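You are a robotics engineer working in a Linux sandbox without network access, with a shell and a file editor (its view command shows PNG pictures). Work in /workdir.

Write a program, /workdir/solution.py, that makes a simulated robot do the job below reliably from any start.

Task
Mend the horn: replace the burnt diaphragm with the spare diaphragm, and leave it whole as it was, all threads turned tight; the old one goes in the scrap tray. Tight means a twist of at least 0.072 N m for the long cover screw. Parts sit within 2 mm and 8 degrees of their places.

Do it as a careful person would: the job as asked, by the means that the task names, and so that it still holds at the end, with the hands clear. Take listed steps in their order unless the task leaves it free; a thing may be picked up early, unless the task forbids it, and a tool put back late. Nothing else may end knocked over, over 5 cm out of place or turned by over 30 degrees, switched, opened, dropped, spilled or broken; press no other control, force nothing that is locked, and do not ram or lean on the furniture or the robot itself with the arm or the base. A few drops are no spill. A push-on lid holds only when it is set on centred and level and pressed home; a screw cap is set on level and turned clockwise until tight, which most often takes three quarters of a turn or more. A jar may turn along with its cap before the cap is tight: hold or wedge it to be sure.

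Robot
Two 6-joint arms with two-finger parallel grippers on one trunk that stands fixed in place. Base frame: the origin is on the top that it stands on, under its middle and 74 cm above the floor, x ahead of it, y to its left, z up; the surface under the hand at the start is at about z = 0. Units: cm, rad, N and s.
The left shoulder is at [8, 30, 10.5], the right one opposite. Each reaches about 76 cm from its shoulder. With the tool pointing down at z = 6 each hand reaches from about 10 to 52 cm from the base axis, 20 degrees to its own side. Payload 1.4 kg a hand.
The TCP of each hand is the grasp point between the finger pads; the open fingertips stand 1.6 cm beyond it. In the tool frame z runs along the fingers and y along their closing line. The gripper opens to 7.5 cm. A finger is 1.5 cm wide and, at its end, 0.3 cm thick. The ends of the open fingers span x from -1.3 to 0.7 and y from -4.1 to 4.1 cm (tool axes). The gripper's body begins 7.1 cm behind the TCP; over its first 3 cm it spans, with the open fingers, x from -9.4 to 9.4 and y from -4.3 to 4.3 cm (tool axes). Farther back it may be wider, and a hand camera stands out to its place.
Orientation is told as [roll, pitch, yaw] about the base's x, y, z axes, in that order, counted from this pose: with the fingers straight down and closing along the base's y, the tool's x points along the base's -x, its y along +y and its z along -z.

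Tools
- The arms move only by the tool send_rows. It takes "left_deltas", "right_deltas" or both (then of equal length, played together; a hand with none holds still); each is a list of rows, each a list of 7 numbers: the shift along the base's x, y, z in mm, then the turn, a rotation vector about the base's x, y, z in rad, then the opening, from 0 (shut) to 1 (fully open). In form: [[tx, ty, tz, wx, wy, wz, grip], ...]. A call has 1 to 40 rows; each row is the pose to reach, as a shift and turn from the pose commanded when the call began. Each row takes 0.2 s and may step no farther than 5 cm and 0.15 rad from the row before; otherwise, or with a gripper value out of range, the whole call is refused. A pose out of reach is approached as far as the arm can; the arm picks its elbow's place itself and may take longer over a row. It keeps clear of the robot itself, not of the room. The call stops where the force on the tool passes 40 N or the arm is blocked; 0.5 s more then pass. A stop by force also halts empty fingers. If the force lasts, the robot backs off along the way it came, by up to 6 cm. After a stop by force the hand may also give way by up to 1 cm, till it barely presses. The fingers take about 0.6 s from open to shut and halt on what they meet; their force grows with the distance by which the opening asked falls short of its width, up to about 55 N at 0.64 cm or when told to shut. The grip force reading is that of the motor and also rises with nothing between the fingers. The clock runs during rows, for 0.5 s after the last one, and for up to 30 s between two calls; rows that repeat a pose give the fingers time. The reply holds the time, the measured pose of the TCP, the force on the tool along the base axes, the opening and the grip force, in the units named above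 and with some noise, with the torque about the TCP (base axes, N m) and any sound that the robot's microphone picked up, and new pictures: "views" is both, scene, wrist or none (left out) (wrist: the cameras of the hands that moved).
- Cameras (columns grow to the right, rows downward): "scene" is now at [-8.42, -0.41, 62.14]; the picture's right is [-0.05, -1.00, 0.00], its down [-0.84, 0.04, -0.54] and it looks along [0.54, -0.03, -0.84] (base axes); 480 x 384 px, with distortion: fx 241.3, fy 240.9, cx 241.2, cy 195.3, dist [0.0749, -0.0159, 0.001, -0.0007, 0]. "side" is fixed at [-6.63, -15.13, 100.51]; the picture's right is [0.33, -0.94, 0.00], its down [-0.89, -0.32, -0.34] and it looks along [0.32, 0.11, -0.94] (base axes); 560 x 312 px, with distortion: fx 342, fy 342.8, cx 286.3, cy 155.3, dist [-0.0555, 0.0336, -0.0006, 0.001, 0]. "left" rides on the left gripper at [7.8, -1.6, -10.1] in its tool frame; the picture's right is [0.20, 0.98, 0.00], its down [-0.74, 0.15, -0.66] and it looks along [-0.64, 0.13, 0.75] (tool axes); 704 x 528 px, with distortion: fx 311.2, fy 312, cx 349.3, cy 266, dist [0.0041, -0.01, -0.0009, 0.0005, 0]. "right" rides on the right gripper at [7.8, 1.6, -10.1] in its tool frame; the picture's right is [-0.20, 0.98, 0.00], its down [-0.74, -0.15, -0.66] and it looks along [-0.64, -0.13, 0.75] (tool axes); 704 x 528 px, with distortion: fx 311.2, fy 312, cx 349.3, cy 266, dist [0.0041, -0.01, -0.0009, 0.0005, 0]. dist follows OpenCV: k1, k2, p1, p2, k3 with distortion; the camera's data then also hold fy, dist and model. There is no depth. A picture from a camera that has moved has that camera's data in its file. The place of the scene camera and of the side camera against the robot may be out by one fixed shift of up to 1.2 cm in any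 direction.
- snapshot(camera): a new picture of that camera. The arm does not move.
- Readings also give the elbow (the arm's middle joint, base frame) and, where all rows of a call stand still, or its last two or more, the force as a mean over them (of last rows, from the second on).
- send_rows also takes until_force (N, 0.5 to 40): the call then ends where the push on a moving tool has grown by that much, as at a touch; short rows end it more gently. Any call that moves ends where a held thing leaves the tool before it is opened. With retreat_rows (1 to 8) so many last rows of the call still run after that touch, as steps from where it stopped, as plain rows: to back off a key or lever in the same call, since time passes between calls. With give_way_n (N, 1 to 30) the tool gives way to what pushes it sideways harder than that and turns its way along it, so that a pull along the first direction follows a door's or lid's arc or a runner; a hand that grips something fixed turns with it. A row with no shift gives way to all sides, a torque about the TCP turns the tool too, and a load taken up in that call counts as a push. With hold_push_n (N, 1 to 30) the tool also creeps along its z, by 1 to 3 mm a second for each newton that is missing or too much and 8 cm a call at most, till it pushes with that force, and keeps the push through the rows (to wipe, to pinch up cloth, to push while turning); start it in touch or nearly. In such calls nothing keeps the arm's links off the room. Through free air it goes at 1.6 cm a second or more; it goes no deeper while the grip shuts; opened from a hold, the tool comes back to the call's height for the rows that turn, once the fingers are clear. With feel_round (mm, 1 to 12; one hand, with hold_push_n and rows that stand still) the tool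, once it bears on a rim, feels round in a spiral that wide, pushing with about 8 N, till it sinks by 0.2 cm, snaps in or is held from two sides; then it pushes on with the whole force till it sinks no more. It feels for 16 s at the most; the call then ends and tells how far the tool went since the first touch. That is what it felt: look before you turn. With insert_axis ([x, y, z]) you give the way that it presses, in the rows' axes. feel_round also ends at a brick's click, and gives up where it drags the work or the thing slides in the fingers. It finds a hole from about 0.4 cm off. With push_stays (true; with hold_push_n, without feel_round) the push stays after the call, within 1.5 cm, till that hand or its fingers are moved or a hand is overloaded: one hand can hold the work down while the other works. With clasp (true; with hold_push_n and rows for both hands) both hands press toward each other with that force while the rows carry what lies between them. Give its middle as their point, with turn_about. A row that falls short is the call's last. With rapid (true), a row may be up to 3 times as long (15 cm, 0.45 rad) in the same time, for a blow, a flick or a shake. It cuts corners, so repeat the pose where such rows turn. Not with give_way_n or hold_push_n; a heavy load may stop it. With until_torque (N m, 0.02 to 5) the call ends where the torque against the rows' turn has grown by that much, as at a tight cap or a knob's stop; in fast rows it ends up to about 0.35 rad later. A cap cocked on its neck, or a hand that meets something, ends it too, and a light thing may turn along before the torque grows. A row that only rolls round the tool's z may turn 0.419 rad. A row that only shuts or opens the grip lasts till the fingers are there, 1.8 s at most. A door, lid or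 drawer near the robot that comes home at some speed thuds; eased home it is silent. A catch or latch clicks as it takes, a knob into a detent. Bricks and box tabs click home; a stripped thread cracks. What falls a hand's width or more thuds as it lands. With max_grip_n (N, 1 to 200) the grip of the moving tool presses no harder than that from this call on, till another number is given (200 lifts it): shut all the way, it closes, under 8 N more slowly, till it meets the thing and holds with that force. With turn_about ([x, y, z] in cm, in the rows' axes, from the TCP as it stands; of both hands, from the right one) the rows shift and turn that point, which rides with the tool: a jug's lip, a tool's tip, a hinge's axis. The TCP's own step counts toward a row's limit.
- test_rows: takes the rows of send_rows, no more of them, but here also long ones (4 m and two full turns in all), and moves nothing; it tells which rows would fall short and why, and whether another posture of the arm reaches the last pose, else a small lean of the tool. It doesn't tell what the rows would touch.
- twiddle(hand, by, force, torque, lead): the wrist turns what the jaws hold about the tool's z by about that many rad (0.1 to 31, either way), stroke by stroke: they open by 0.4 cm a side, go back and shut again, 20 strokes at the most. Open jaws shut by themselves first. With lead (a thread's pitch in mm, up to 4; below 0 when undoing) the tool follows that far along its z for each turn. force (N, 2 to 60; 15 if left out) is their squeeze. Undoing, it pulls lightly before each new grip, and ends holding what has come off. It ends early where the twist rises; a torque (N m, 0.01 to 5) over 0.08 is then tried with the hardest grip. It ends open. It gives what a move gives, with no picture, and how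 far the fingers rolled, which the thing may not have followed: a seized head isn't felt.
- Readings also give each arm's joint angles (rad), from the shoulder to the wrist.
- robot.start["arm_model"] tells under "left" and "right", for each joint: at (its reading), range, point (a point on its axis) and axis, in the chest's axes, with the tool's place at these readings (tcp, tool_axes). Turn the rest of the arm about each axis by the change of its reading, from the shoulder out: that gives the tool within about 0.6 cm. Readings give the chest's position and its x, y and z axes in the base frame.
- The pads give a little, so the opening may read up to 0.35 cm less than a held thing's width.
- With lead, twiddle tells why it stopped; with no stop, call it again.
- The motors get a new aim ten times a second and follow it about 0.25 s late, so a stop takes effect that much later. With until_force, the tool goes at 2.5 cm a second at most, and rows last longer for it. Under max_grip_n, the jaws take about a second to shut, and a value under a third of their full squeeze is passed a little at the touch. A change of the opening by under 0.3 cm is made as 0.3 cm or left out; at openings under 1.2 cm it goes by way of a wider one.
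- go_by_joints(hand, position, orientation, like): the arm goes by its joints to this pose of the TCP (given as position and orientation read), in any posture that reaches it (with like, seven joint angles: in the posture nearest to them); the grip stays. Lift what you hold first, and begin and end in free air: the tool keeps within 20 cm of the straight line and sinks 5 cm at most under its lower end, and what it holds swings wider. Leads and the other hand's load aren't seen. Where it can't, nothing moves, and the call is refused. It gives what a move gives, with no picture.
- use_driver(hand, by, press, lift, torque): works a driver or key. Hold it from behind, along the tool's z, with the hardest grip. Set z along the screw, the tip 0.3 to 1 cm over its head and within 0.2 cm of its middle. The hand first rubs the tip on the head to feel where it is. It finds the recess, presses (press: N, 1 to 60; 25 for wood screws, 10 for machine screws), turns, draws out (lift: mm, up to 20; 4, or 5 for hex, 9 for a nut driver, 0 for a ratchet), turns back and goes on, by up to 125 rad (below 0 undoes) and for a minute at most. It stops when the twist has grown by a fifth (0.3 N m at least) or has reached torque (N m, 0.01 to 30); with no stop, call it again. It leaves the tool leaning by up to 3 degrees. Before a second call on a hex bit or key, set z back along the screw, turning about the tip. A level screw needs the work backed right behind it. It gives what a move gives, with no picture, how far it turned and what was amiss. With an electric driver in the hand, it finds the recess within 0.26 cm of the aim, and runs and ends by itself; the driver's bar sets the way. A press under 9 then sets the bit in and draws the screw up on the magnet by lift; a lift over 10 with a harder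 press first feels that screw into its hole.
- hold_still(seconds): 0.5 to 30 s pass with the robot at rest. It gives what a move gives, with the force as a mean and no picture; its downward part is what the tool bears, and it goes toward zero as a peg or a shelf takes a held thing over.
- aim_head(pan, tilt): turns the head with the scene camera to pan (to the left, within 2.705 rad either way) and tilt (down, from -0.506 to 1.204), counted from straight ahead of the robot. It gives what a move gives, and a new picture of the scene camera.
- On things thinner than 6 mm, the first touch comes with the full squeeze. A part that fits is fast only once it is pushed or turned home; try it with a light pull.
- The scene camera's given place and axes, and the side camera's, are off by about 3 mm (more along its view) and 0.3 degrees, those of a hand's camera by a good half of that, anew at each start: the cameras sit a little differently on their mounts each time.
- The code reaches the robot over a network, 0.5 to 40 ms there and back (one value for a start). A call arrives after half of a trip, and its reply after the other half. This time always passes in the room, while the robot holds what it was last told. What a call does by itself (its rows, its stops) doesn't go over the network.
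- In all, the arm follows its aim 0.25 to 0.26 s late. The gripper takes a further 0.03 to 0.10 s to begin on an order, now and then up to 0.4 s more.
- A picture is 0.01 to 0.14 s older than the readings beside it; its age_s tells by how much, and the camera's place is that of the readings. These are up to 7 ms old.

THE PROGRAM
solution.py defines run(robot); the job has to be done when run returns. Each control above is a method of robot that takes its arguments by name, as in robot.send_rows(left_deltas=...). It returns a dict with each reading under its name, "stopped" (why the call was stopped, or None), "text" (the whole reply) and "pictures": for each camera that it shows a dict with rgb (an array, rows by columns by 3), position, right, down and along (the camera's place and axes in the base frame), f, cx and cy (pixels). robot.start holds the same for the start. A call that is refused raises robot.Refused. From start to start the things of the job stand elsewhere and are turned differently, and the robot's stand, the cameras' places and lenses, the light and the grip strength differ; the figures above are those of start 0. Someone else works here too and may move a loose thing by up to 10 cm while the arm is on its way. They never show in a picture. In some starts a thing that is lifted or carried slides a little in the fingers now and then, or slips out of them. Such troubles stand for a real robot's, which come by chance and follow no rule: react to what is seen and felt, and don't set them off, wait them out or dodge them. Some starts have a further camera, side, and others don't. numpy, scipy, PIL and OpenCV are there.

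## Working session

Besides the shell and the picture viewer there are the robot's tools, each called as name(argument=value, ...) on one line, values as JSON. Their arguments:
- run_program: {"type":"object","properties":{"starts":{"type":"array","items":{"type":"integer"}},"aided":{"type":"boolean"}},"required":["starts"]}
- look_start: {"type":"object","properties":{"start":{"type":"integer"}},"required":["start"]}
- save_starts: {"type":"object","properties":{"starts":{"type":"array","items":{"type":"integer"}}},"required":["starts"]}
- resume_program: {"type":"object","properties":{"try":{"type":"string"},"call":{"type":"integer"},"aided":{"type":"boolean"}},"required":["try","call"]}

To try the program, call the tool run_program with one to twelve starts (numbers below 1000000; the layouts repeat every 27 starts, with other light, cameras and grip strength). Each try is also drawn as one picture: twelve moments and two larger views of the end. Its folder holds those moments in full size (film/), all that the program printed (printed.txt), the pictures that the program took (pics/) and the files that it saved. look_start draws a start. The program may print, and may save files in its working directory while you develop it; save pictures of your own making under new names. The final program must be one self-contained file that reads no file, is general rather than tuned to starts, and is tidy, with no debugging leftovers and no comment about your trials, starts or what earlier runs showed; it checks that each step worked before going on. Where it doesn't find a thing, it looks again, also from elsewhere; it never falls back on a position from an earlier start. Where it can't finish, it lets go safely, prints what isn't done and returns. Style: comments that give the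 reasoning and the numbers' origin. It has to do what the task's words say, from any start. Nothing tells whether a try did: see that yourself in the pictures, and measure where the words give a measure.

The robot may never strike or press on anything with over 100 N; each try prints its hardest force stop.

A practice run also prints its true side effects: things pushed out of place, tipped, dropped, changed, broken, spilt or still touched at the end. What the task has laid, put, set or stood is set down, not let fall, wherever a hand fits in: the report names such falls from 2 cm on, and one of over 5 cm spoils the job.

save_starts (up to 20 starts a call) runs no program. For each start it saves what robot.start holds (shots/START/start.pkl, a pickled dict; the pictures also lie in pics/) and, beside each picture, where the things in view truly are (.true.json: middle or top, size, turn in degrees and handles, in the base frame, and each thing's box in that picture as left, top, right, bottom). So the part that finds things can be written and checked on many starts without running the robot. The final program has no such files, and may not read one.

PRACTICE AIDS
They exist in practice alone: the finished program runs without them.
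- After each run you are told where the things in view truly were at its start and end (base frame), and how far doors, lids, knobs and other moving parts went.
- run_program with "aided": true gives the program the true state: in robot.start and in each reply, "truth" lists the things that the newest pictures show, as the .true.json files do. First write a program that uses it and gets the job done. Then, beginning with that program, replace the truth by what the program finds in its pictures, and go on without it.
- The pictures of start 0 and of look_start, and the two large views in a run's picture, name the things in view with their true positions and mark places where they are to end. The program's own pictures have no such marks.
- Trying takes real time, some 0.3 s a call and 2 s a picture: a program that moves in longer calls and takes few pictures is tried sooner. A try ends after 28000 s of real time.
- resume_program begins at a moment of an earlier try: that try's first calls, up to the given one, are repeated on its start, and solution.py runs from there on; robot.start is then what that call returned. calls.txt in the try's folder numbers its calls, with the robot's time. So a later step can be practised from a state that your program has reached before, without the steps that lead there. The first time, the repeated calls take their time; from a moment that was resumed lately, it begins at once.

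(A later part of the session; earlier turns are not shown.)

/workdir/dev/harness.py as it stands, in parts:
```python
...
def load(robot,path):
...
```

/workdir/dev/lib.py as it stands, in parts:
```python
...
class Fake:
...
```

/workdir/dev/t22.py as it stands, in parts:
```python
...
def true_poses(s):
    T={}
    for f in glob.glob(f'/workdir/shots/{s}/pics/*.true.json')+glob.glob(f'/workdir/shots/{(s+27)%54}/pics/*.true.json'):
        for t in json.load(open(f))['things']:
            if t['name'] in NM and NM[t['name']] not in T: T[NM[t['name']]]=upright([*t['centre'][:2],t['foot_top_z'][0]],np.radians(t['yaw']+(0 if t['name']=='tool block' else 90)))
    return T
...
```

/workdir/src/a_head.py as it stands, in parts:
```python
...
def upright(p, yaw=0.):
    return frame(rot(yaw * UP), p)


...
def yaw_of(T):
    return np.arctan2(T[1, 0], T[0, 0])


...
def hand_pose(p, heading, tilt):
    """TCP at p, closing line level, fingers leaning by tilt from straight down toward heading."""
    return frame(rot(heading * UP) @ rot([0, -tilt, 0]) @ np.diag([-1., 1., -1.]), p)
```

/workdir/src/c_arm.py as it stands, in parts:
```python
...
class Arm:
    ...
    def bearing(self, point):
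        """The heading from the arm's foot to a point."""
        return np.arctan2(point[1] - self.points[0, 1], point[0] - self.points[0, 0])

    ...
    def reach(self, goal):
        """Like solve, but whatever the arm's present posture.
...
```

```bash
cd /workdir && cat dev/dry.py dev/dryall.sh dev/tt.py dev/lg.sh; ls runs | tail -30; df -h /workdir | tail -1
```

```text
# dry run of the planning with ideal joints and perfect sight
import lib
from lib import *
from t22 import true_poses
Arm.PLAY=np.zeros(6); Arm.STIFFNESS=np.ones(6)*1e12
def send(a,aims,**o):
    a.nrows=getattr(a,'nrows',0)+len(aims); a.q=np.array(aims[-1]); a.aim=a.q.copy(); a.reply={'stopped':None,'text':'click'}
    a.width=a.opening*7.5
    if a.opening==0:
        P=apply(a.pose,PINCH)
        for t in JOB.known():
            if t.name in PARTS and np.linalg.norm(P-apply(t.pose,PARTS[t.name].grip*UP))<.2: a.width=PARTS[t.name].width
        if np.linalg.norm(a.pose[:3,3]-apply(JOB.driver.pose,[.7,0,16.4]))<.5: a.width=4.16
    return True
Arm.send=send
Arm.permits=lambda a,goal: np.linalg.norm(goal[:2,3]-a.points[0,:2])>19 or goal[:2,2]@[np.cos(heading_of(goal)),np.sin(heading_of(goal))]<-.25 and heading_of(goal)<0
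class Dry(Job):
    def picture(s,arm): return None
    def overview(s):
        for arm in s.arms: s.travel(arm,arm.folded(-.8*arm.mirror))
    def fit(s,*a,**k): return True
    def search(s,v,t):
        if not t.found:
            if t.name not in s.T: return False
            t.put(s.T[t.name],np.zeros(6))
        return True
    def drives_in(s): s.n=getattr(s,'n',0)+1; return s.n>1
    def run_driver(s,*a): return True
    def pick(s,part,grip):
        arm=grip.arm; P=part.pose@grip.pose; s.notes.append('%s:%s h%.1f t%.1f sp%.1f'%(arm.side[0],part.name[:5],wrap(np.arctan2(-P[0,1],P[1,1])-arm.bearing(P[:3,3])),np.arccos(-P[2,2]),s.space(part,grip,part.pose)) if part.holder is None else '')
        return Job.pick(s,part,grip)
    def set_down(s,arm,place): s.notes.append('>(%.0f,%.0f)'%tuple(place[:2,3])); Job.set_down(s,arm,place)
    def viewpoints(s,arm,thing):
        v=list(itertools.islice(Job.viewpoints(s,arm,thing),2))
        if len(v)<2: s.notes.append('[%d views %s %s]'%(len(v),arm.side[0],thing.name))
        return v
    def way(s,arm,stop):
        try: return Job.way(s,arm,stop)
        except GiveUp:
            if os.environ.get('DBG'):
                print('from',arm.q,arm.pose[:3,3],'to',stop,arm.truly(stop)[0][:3,3])
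                for q in np.linspace(arm.q,stop,12):
                    sp=arm.spheres(q,arm.hand()); g={f'fix{k}':f.distance(sp[:,:3])-sp[:,3] for k,f in enumerate(FIXTURES)}
                    for t in s.known(arm.held): g[t.name]=np.min([x.distance(apply(inv(t.pose),sp[:,:3])) for x in t.solids],0)-sp[:,3]
                    g['table']=sp[:,2]-sp[:,3]
                    n=min(g,key=lambda n:g[n].min()); print(s.room(arm,[q]),n,g[n].min().round(1),g[n].argmin(),len(sp),sp[g[n].argmin()])
            raise
    def watchpoints(s,k):
        v=Job.watchpoints(s,k)
        if len(v)<2: s.notes.append('[%d watch %d]'%(len(v),k))
        return v
for s in map(int,sys.argv[1:]):
    st=pickle.load(open(f'/workdir/shots/{s}/start.pkl','rb')); JOB=j=Dry(Fake(st)); j.T=true_poses(s); j.notes=[]; t0=time.time()
    if 'bottle' not in j.T: j.T['bottle']=j.T['horn']@shift(-14.5,-28)
    for name,step in j.steps():
        try: step()
        except GiveUp as e:
            import traceback
            j.notes.append('FAIL %s: %s %s'%(name,e,[f.name for f in traceback.extract_tb(e.__traceback__)][1:])); break
    print(s,'%.0fs rows %d'%(time.time()-t0,j.left.nrows+j.right.nrows),' '.join(n for n in j.notes if n),flush=True)
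cd /workdir/dev; (timeout 550 python dry.py $(seq 0 13) > /tmp/d1.txt 2>&1 &  timeout 550 python dry.py $(seq 14 26) > /tmp/d2.txt 2>&1; wait); cat /tmp/d1.txt /tmp/d2.txt | cut -c1-420
import pickle,glob,sys,numpy as np
np.set_printoptions(precision=1,suppress=True,linewidth=200)
run,a,b=sys.argv[1],int(sys.argv[2]),int(sys.argv[3])
for f in sorted(glob.glob(f'/workdir/runs/{run}/fits/*_driver.pkl')):
    n=int(f.split('/')[-1][:3])
    if not a<=n<=b: continue
    T=pickle.load(open(f,'rb'))['truth']
    d=[t for t in T if 'shaft' in t['name'] and 'electric' in t['name']]
    S=[t for t in T if 'screw' in t['name'] and 'driver' not in t['name'] and 'block' not in t['name']]
    if not d or not S: continue
    tip=np.array(d[0]['pivot']); s=min(S,key=lambda t:np.linalg.norm(np.array(t['centre'])[:2]-tip[:2]))
    if tip[2]<11.9: print(n,'tip-screw mm',(tip-s['centre'])[:2]*10,'tip z %.2f'%tip[2],'screw',s['centre'],s.get('tilt'))
# usage: lg.sh RUN [from-step] [to-step]  brief log
f=/workdir/runs/$1/log.txt; [ -f $f ] || f=/workdir/runs/$1/printed.txt
sed -n "/=== STEP ${2:-0} /,/=== STEP ${3:-99} /p" $f | cut -c1-${W:-170}
037_start31
037_start35
037_start4
037_start8
038_start10
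038_start4
038_start5
038_start6
038_start7
038_start9
039_start5
040_start5
041_start5
042_start5
043_start5
044_start10
045_start10
045_start7
046_start11
046_start13
046_start15
046_start18
046_start23
046_start32
047_start15
048_start15
049_start15
050_start15
051_start15
052_start15
/dev/vda        252G  3.2G   79G   4% /
```

```bash
cd /workdir && for r in 046_start13 046_start23; do echo $r; grep -E "run_driver|^ *p |click" runs/$r/log.txt | awk '{ if ($1=="p") { if (prev!=$2 && ($2=="(2," || $2=="(13,")) print; prev=$2 } else print }' | grep -v "(13, 13)" | cut -c1-110 | sed 's/  */ /g; s/ F \[.*//' ; done
```

```text
046_start13
 > run_driver(2, 10.70, False) #55 t140
 p (2, 4, 4) tip [-0.01 0.1 10.79]
 p (13, 10, 7, 5, 5) tip [ 0.04 0.04 10.83]
 < run_driver True
 > run_driver(0, 10.70, False) #87 t182
 p (2, 4, 4) tip [ 0.08 0.25 10.67]
 < run_driver False
 > run_driver(0, 11.10, False) #103 t204
 p (2, 4, 4) tip [ 0.07 0.29 10.71]
 < run_driver False
 > run_driver(0, 11.10, False) #133 t240
 p (2, 4, 4) tip [ 0.07 -0.02 10.47]
 p (13, 10, 7, 5, 5) tip [ 0.13 -0.01 10.8 ]
 < run_driver False
 > run_driver(0, 11.10, False) #163 t275
 p (2, 4, 4) tip [-0.21 0.32 11.14]
 < run_driver False
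 > run_driver(0, 11.10, False) #182 t300
 p (2, 4, 4) tip [-0.04 -0.01 10.8 ]
 p (13, 10, 7, 5, 5) tip [-0.02 -0. 10.81]
 < run_driver True
 > run_driver(1, 10.70, False) #215 t343
 p (2, 4, 4) tip [-0.02 -0.01 10.46]
 p (13, 10, 7, 5, 5) tip [ 0.04 0.03 10.84]
 < run_driver True
 ## 471 heard: click
 > run_driver(2, 11.10, True) #493 t789
 p (2, 4, 4) tip [-0.01 -0.04 10.91]
 ## 505 heard: click
 p (13, 10, 7, 5, 5) tip [-0.05 0. 10.45]
 < run_driver True
 > run_driver(0, 11.10, True) #530 t835
 p (2, 4, 4) tip [ 0.27 0.31 11.17]
 < run_driver False
 > run_driver(0, 11.10, True) #558 t869
 p (2, 4, 4) tip [ 0.01 -0.06 10.97]
 ## 570 heard: click
 p (13, 10, 7, 5, 5) tip [-0.12 0.06 10.41]
 < run_driver True
 > run_driver(1, 11.10, True) #584 t905
 p (2, 4, 4) tip [-0.05 0.09 10.97]
 ## 596 heard: click
 p (13, 10, 7, 5, 5) tip [-0.06 -0.02 10.5 ]
 < run_driver True
046_start23
 > run_driver(2, 10.70, False) #84 t194
 p (2, 4, 4) tip [ 0.05 -0.08 10.6 ]
 p (13, 10, 7, 5, 5) tip [ 0.12 -0.09 10.83]
 < run_driver True
 > run_driver(0, 10.70, False) #116 t235
 p (2, 4, 4) tip [ 0.08 -0.14 10.45]
 p (13, 10, 7, 5, 5) tip [ 0.14 -0.17 10.76]
 < run_driver False
 > run_driver(0, 11.10, False) #148 t272
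 p (2, 4, 4) tip [ 0.05 -0.07 10.75]
 p (13, 10, 7, 5, 5) tip [ 0.06 -0.02 10.8 ]
 < run_driver True
 > run_driver(1, 10.70, False) #186 t320
 p (2, 4, 4) tip [ 0.07 -0.14 10.54]
 p (13, 10, 7, 5, 5) tip [ 0.17 -0.12 10.82]
 < run_driver False
 > run_driver(1, 11.10, False) #215 t356
 p (2, 4, 4) tip [ 0.05 -0.1 10.82]
 p (13, 10, 7, 5, 5) tip [ 0.12 -0.22 10.8 ]
 < run_driver True
 ## 490 heard: click
 > run_driver(2, 11.10, True) #510 t821
 p (2, 4, 4) tip [ 0.11 -0.23 10.89]
 ## 522 heard: click
 p (13, 10, 7, 5, 5) tip [ 0.11 -0.29 10.43]
 < run_driver False
 > run_driver(2, 11.10, True) #538 t854
 p (2, 4, 4) tip [ 0.25 0.13 10.69]
 < run_driver False
 > run_driver(2, 11.10, True) #562 t882
 p (2, 4, 4) tip [ 0.12 -0.24 10.5 ]
 ## 570 heard: click
 < run_driver True
 > run_driver(0, 11.10, True) #586 t915
 p (2, 4, 4) tip [ 0.11 -0.16 10.85]
 ## 598 heard: click
 p (13, 10, 7, 5, 5) tip [ 0.23 -0.21 10.35]
 < run_driver False
 > run_driver(0, 11.10, True) #614 t948
 p (2, 4, 4) tip [ 0.05 -0.17 10.45]
 ## 623 heard: click
 p (13, 10, 7, 5, 5) tip [ 0.14 -0.19 10.39]
 < run_driver True
 > run_driver(1, 11.10, True) #639 t984
 p (2, 4, 4) tip [ 0.3 0.28 11.16]
 < run_driver False
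 > run_driver(1, 11.10, True) #663 t1014
 p (2, 4, 4) tip [ 0.08 -0.2 10.89]
 ## 675 heard: click
 p (13, 10, 7, 5, 5) tip [ 0.06 -0.17 10.42]
 < run_driver True
```

```bash
cd /workdir && cat dev/sd.py; grep -n "#530 t835" runs/046_start13/log.txt; n=$(grep -n "#530 t835" runs/046_start13/log.txt | cut -d: -f1); sed -n "$((n-6)),$((n+7))p" runs/046_start13/log.txt | cut -c1-170; python dev/sd.py 046_start13 526 536 r; cd dev; python tt.py 046_start13 520 540
```

```text
import json,numpy as np,sys
np.set_printoptions(precision=0,suppress=True,linewidth=200)
run,a,b=sys.argv[1],int(sys.argv[2]),int(sys.argv[3])
f=lambda x:' '.join('%4.0f'%(1000*v) for v in x)
for l in open(f'/workdir/runs/{run}/sends.jsonl'):
    d=json.loads(l)
    if a<=d['n']<=b and (len(sys.argv)<5 or d['side'][0]==sys.argv[4]):
        A,q,q0,a0=np.array(d['aims'][-1]),np.array(d['q']),np.array(d['q0']),np.array(d['a0'])
        print(d['n'],d['side'][0],'daim',f(A-a0),'| dq',f(q-q0),'| lead',f(A-q-np.array(d['trim'])-np.array(d['strain'])),'| trim',f(d['trim']),'| str',f(d['strain']),d['F'])
480: > run_driver(0, 11.10, True) #530 t835
  .  521 l horn 0.99/214 step [-0.2  0.   0.2 -0.  -0.   0. ] sd [0.4 0.3 0.3 0.1 0.1 0.2] ERR [-6.6 -5.7 -0.8] mm yaw -1 tilt 0
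  .M 521 l driver 1.00/86 step [ 1.9 -1.9 -0.3  0.3 -0.3  0. ] sd [0.4 0.7 0.4 0.2 0.2 0.3] ERR [-2.5 -6.1 -0. ] mm tilt [0.7 0.2]
  = right.settle([36.63  5.21 27.85], (0.05,0.05,0.25), 0.03, [12.26 -0.11 11.02]) True at [36.68  4.89 27.95] w 4.18 F [-1.8, -1.9, -6.5] calls 8
  .  530 l horn 0.99/214 step [-0.1  0.   0.1  0.  -0.   0. ] sd [0.3 0.3 0.3 0.1 0.1 0.2] ERR [-6.6 -5.7 -0.8] mm yaw -1 tilt 0
  .  530 l driver 0.98/76 step [ 0.6 -0.3  1.  -0.3 -0.3  0.1] sd [1.4 3.  0.7 1.4 0.7 0.8] ERR [-1.7 -7.  -0.5] mm tilt [0.6 0.1]
 < aim_driver True
 > run_driver(0, 11.10, True) #530 t835
  = right.dip(-1.27, [12.25 -0.11 11.03]) 0.40 at [37.02  5.24 27.43] w 4.18 F [-0.5, -0.7, -0.5] calls 3
  p (2, 4, 4) tip [ 0.27  0.31 11.17] F [0.2, -0.6, 0.7] [0.03, -0.01, -0.02]
  .  535 l horn 0.99/215 step [-0.1  0.   0.1  0.  -0.   0. ] sd [0.3 0.2 0.3 0.1 0.1 0.1] ERR [-6.6 -5.7 -0.8] mm yaw -1 tilt 0
  .  535 l driver 0.98/74 step [-0.7 -0.3  0.1 -0.   0.1 -0. ] sd [1.3 2.7 1.1 1.2 0.6 0.6] ERR [-1.5 -6.5  0.1] mm tilt [ 0.3 -0.2]
  p (3, 0, 0) tip [ 0.16  0.18 11.17] F [-2.6, -2.6, -6.2] [0.07, -0.09, -0.02]
  = right.dip(1.13, [12.25 -0.11 11.03]) 0.09 at [36.61  4.81 28.76] w 4.18 F [1.9, 2.7, -1.0] calls 3
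 < run_driver False
526 r daim    0    0   18    0    0   -2 | dq    0    1    5    1    1    1 | lead   -2  -12   13    1   -2    5 | trim   -2    3  -11   11   -5   -4 | str    0  -17  -14  -46   -0    0 [-1.2, -3.0, -5.6]
527 r daim    0    1    2    0    0    4 | dq    0   -1    0   -0   -1   -1 | lead   -2  -11   15    1   -1   10 | trim   -2    3  -11   11   -5   -4 | str    0  -17  -14  -46   -0    0 [1.4, 1.4, -1.1]
528 r daim    0    0    3    0    0   -2 | dq    0   -1    8   -0   -0   -0 | lead   -2  -10   10    1   -1    9 | trim   -2    3  -11   11   -5   -4 | str    0  -17  -14  -46   -0    0 [1.6, 2.6, 0.0]
529 r daim    0    0   -3   -7    0   -0 | dq    0    1   -6    3    0   -0 | lead   -2  -11   13   -8   -1    8 | trim   -2    3  -11   11   -5   -4 | str    0  -17  -14  -46   -0    0 [-1.8, -1.9, -6.5]
531 r daim    2   41  -13    8    1   -8 | dq    0   10    3   -3   -1    0 | lead   -1   20   -3    2    1   -0 | trim   -2    3  -11   11   -5   -4 | str    0  -17  -14  -46   -0    0 [-3.8, -2.8, -5.2]
532 r daim   -0   13   -3    3    1   -0 | dq    0    8   -9   -0   -1   -1 | lead   -1   25    3    6    3    0 | trim   -2    3  -11   11   -5   -4 | str    0  -18  -14  -46   -0    0 [-1.9, -1.6, -2.9]
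533 r daim    0   11    9    0    1    1 | dq    0    1   -1   -1    1    0 | lead   -1   34   13    7    3    1 | trim   -2    3  -11   11   -5   -4 | str    0  -18  -14  -46   -0    0 [-0.5, -0.7, -0.5]
534 r daim    1  -11    6   58   -2   -2 | dq    0    1   -2    3   -1    0 | lead    0   -1    2   -3    1   -0 | trim   -2    3  -11   11   -5   -4 | str   -0    6    5   18    1   -1 [0.2, -0.6, 0.7]
536 r daim    0  -23  -19  -64   -1    1 | dq    0    1   -7    4   -1   -1 | lead    0   -2    9   -7    1    1 | trim   -2    3  -11   11   -5   -4 | str    0  -18  -14  -46   -0    0 [-2.6, -2.6, -6.2]
521 tip-screw mm [ 61. -35.] tip z 11.30 screw [30.7, 8.6, 9.4] 0
530 tip-screw mm [ 58. -34.] tip z 11.60 screw [30.7, 8.6, 9.4] 0
535 tip-screw mm [ 60. -32.] tip z 11.10 screw [30.7, 8.6, 9.4] 0
```

```bash
cd /workdir && for x in "046_start13:#133 t240" "046_start23:#116 t235" "046_start23:#186 t320" "046_start23:#510 t821"; do r=${x%%:*}; p=${x#*:}; n=$(grep -n "run_driver.*$p" runs/$r/log.txt | cut -d: -f1); sed -n "$((n-2)),$((n+20))p" runs/$r/log.txt | grep -E "driver|p \((2,|13, 10|3,)|dip" | sed 's/ sd \[[^]]*\]//; s/  */ /g' | cut -c1-130; done
```

```text
 . 133 l driver 1.00/79 step [ 0.2 -0.2 0.2 0.1 -0.1 -0. ] ERR [-4.4 -3.5 0.5] mm tilt [ 0.4 -0.1]
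 < aim_driver True
 > run_driver(0, 11.10, False) #133 t240
 = right.dip(-1.22, [12.29 0.02 10.93]) -0.07 at [37.3 5.6 26.79] w 4.18 F [-2.6, -3.7, -4.3] calls 3
 p (2, 4, 4) tip [ 0.07 -0.02 10.47] F [-1.3, -2.0, -2.0] [0.14, -0.07, 0.02]
 . 138 l driver 0.98/72 step [-0. -0.4 0.2 -0. 0. 0. ] ERR [-4.2 -4.2 -0.2] mm tilt [0.4 0. ]
 p (13, 10, 7, 5, 5) tip [ 0.13 -0.01 10.8 ] F [-0.3, -1.1, -0.1] [0.02, 0.0, -0.01]
 . 148 l driver 1.00/80 step [ 0.2 -1.4 0.5 -0.1 -0.1 -0. ] ERR [-2.8 -4.5 0.2] mm tilt [ 0.1 -0.3]
 p (3, 0, 0) tip [ 0.26 -0.09 10.82] F [1.2, 1.1, 0.8] [-0.05, 0.01, 0.0]
 = right.dip(1.48, [12.29 0.02 10.93]) -0.03 at [36.97 4.98 28.57] w 4.18 F [0.1, 0.6, -4.0] calls 3
 < run_driver False
 > aim_driver(0, 11.45, (-0.06,0.10)) #152 t260
 . 154 r driver 0.98/103 step [-0.4 -0. -0. -0. 0.1 -0. ] ERR [-4.2 -3.7 0.1] mm tilt [ 0.1 -0. ]
 . 116 l driver 0.95/80 step [ 0.1 -0.1 0. -0.1 0.1 0. ] ERR [ 7.7 1.8 -0.7] mm tilt [ 0.3 -0.2]
 < aim_driver True
 > run_driver(0, 10.70, False) #116 t235
 = right.dip(-1.20, [12.25 0.02 11.12]) 0.08 at [38.4 -3.89 26.99] w 4.16 F [-0.6, -1.0, -0.2] calls 3
 p (2, 4, 4) tip [ 0.08 -0.14 10.45] F [0.0, -0.5, -0.2] [-0.02, -0.04, 0.0]
 . 121 l driver 0.89/79 step [ 0. -0.3 0. -0. 0.1 -0. ] ERR [ 7.3 1.3 -0.7] mm tilt [ 0.4 -0. ]
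 p (13, 10, 7, 5, 5) tip [ 0.14 -0.17 10.76] F [-2.2, -2.2, -1.6] [0.03, -0.06, 0.0]
 . 131 l driver 0.93/79 step [ 0.4 -1. 0.3 -0.1 -0. -0.1] ERR [ 8.7 0.6 -0.3] mm tilt [-0.2 0.4]
 p (3, 0, 0) tip [ 0.18 -0.1 10.76] F [0.2, -0.3, -3.7] [0.01, -0.06, -0.02]
 = right.dip(1.54, [12.25 0.02 11.12]) 0.25 at [37.91 -4.44 28.64] w 4.16 F [0.6, 0.0, -4.7] calls 3
 < run_driver False
 > aim_driver(0, 11.45, (0,0)) #135 t255
 . 137 r driver 0.96/115 step [ 0.7 0.1 0.1 0.1 -0.4 0. ] ERR [ 9.7 0.4 -0.6] mm tilt [ 0.1 -0.3]
 . 186 l driver 1.00/98 step [ 0.1 -0.1 -0.1 0. 0.1 0. ] ERR [6.6 0.5 0.7] mm tilt [0.3 0.1]
 < aim_driver True
 > run_driver(1, 10.70, False) #186 t320
 = right.dip(-1.11, [12.29 0.01 11.08]) 0.15 at [31.96 -0.36 27.05] w 4.16 F [-2.1, -1.2, -2.3] calls 3
 p (2, 4, 4) tip [ 0.07 -0.14 10.54] F [0.4, -0.6, -2.0] [0.16, -0.12, 0.01]
 . 191 l driver 0.99/98 step [-0. -0.3 -0. -0. 0. -0. ] ERR [7.2 0.2 0.4] mm tilt [-0.1 0.4]
 p (13, 10, 7, 5, 5) tip [ 0.17 -0.12 10.82] F [-0.4, -1.5, 0.3] [-0.04, -0.02, 0.02]
 . 201 l driver 0.98/96 step [-0.1 -0.6 0.1 -0.1 0. -0.1] ERR [7.4 1. 0.3] mm tilt [0.1 0.1]
 p (3, 0, 0) tip [ 0.17 -0.2 10.79] F [0.3, -1.3, -3.0] [0.01, 0.0, 0.01]
 = right.dip(1.51, [12.29 0.01 11.08]) -0.01 at [31.47 -1.09 28.84] w 4.19 F [1.4, 1.1, -0.5] calls 2
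 < run_driver False
 > aim_driver(1, 11.45, (0,0)) #204 t339
 . 206 r driver 0.97/111 step [ 0.5 0.1 0.1 -0. -0.3 -0.1] ERR [7.5 0.9 0. ] mm tilt [-0.2 -0.3]
 . 510 l driver 0.97/96 step [-0.1 -0.2 -0.2 -0. -0. -0. ] ERR [5.6 1.3 0.2] mm tilt [ 0.2 -0. ]
 < aim_driver True
 > run_driver(2, 11.10, True) #510 t821
 = right.dip(-1.03, [12.25 0. 11.15]) 0.25 at [32.17 -7.49 27.42] w 4.19 F [-1.2, -2.3, 2.1] calls 3
 p (2, 4, 4) tip [ 0.11 -0.23 10.89] F [-1.2, -1.0, -1.5] [0.04, -0.03, -0.07]
 . 515 l driver 0.93/102 step [-0.2 0.3 0. -0. -0. 0. ] ERR [5.6 0.3 0.3] mm tilt [0.3 0.1]
 p (13, 10, 7, 5, 5) tip [ 0.11 -0.29 10.43] F [1.8, 2.2, 3.2] [0.02, 0.16, 0.0]
 . 524 l driver 0.93/107 step [-0.3 0.4 -0.2 0.1 0.1 -0.1] ERR [6.4 0.9 0.4] mm tilt [-0.1 0.3]
 p (3, 0, 0) tip [-0. -0.19 10.37] F [1.2, -0.7, -2.5] [0.04, 0.05, 0.01]
 = right.dip(1.93, [12.25 0. 11.15]) 0.05 at [31.32 -7.96 28.88] w 4.19 F [0.9, 0.5, -2.4] calls 3
 < run_driver False
 > aim_driver(2, 11.45, (0,0)) #528 t840
 . 530 r driver 0.96/110 step [ 0.1 0. 0.1 0. -0.1 -0. ] ERR [5.8 1.7 0.3] mm tilt [ 0.3 -0.2]
```

```bash
cd /workdir/dev && cat > t60.py <<'EE'
from lib import *
from t22 import true_poses
st=pickle.load(open('/workdir/shots/0/start.pkl','rb')); j=Job(Fake(st)); a=j.right
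print(a.limits.round(2).tolist())
L={}
for s in range(27):
    T=true_poses(s); L.setdefault((tuple(T['horn'][:2,3].round()),tuple(T['tool block'][:2,3].round()),round(np.degrees(yaw_of(T['tool block'])))),[]).append(s)
for k,v in L.items(): print(np.array(k[0]),np.array(k[1]),k[2],v)
for lean,h in ((45,16.4),(50,16.2),(55,15.8),(60,15.4),(65,15)):
    H=hand_pose([.7,0,h],0,np.radians(lean)); s=''
    for tip in ([37.3,5.5,12.8],[37.3,5.5,10.4],[42,-10,10.4],[25.7,-18.5,10.4],[43,10,12.4],[20,-22,10.4]):
        q=a.reach(upright(tip,a.bearing(np.array(tip)))@H); s+=' '+(str(q[1:4].round(2)) if q is not None else '-')
    print(lean,h,s)
EE
python t60.py
```

```text
[[-2.58, 3.02], [-1.54, 2.06], [0.03, 3.05], [-1.54, 1.54], [0.03, 3.11], [-2.06, 2.06]]
[ 38. -10.] [ 48. -44.] -13 [0]
[33. -5.] [ 40. -39.] -37 [1]
[ 38. -10.] [ 46. -46.] -13 [2]
[ 33. -15.] [ 40. -45.] 4 [3]
[ 28. -15.] [ 38. -45.] -4 [4]
[ 38. -10.] [ 37. -40.] 13 [5]
[ 38. -10.] [ 47. -35.] 26 [6]
[ 38. -10.] [ 48. -40.] 1 [7]
[ 33. -10.] [ 42. -39.] -3 [8]
[ 28. -10.] [ 29. -45.] -29 [9]
[ 33. -15.] [ 42. -39.] 15 [10]
[33.  5.] [ 45. -25.] -12 [11]
[33.  5.] [ 42. -29.] -19 [12]
[33.  5.] [ 41. -23.] -31 [13]
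[33. -5.] [ 42. -39.] -24 [14]
[33. -5.] [ 36. -34.] 7 [15]
[ 38. -10.] [ 41. -46.] 10 [16]
[ 33. -15.] [ 38. -46.] 18 [17]
[33. -5.] [ 43. -40.] -22 [18]
[ 38. -10.] [ 44. -46.] 13 [19]
[ 28. -10.] [ 36. -44.] -29 [20]
[ 38. -10.] [ 45. -35.] -20 [21]
[ 38. -10.] [ 41. -45.] -21 [22]
[33. -5.] [ 38. -41.] -20 [23]
[ 33. -15.] [ 36. -49.] -9 [24]
[ 38. -10.] [ 41. -46.] 24 [25]
[33. -5.] [ 37. -40.] 2 [26]
45 16.4  [0.48 0.68 1.2 ] [0.38 0.93 1.04] [0.11 1.29 0.96] [-0.54  1.77  1.12] - [-0.74  1.82  1.28]
50 16.2  [0.32 0.98 0.97] [0.27 1.16 0.84] [0.02 1.45 0.8 ] [-0.62  1.87  1.02] - [-0.83  1.9   1.2 ]
55 15.8  [0.21 1.21 0.76] [0.18 1.35 0.66] [-0.06  1.6   0.64] [-0.71  1.98  0.92] [0.57 0.7  0.91] [-0.92  1.99  1.11]
60 15.4  [0.12 1.39 0.58] [0.1  1.52 0.48] [-0.13  1.75  0.48] [-0.8   2.08  0.81] [0.43 1.01 0.65] [-1.01  2.08  1.03]
65 15  [0.05 1.56 0.4 ] [0.04 1.67 0.3 ] [-0.19  1.88  0.32] [-0.88  2.19  0.71] [0.34 1.23 0.44] [-1.1   2.17  0.94]
```

```bash
cd /workdir && grep -l "" runs/*/log.txt | wc -l; grep -H -E "slipped|STOPPED|thud|leaves|left the" runs/*/log.txt runs/04[45]*/printed.txt | cut -c1-190 | head -30; for r in runs/03[5-8]* runs/046*; do echo -n "$(basename $r): "; grep -E "^FAILED|=== DONE" $r/log.txt | cut -c1-60 | tr '\n' ' '; echo; done
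```

```text
12
runs/038_start7/log.txt:   !! STOPPED 179 send_rows stopped in row 8 (left hand): the held thing left the tool; the commanded pose is now the measured one
runs/038_start7/log.txt:   ## 179 heard: thud
runs/038_start7/log.txt:   ## 179 stopped in row 8 (left hand): the held thing left the tool; the commanded pose is now the measured one
runs/038_start7/log.txt:the ring slipped out of the left hand; looking for it
runs/046_start32/log.txt:   ## 371 heard: thud
035_start4: 
036_start4: 
037_start18: 
037_start24: 
037_start31: 
037_start35: 
037_start4: 
037_start8: 
038_start10: FAILED put in the ring GiveUp('the ring can not be seen well 
038_start4: === DONE call 582 t 918.6 real 1173 
038_start5: FAILED tighten the cover screws GiveUp('screw 1 could not be 
038_start6: === DONE call 521 t 828.5 real 1065 
038_start7: FAILED tighten the cover screws GiveUp('screw 1 could not be 
038_start9: === DONE call 565 t 843.2 real 1160 
046_start11: FAILED undo the cover screws GiveUp('the right hand can not  
046_start13: === DONE call 628 t 975.1 real 1344 
046_start15: FAILED tighten the cover screws GiveUp('the right arm is hel 
046_start18: === DONE call 551 t 850.1 real 1189 
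046_start23: === DONE call 703 t 1076.1 real 1483 
046_start32: FAILED tighten the cover screws GiveUp('screw 3 could not be grep: runs/035_start4/log.txt: No such file or directory
grep: runs/036_start4/log.txt: No such file or directory
grep: runs/037_start18/log.txt: No such file or directory
grep: runs/037_start24/log.txt: No such file or directory
grep: runs/037_start31/log.txt: No such file or directory
grep: runs/037_start35/log.txt: No such file or directory
grep: runs/037_start4/log.txt: No such file or directory
grep: runs/037_start8/log.txt: No such file or directory
```

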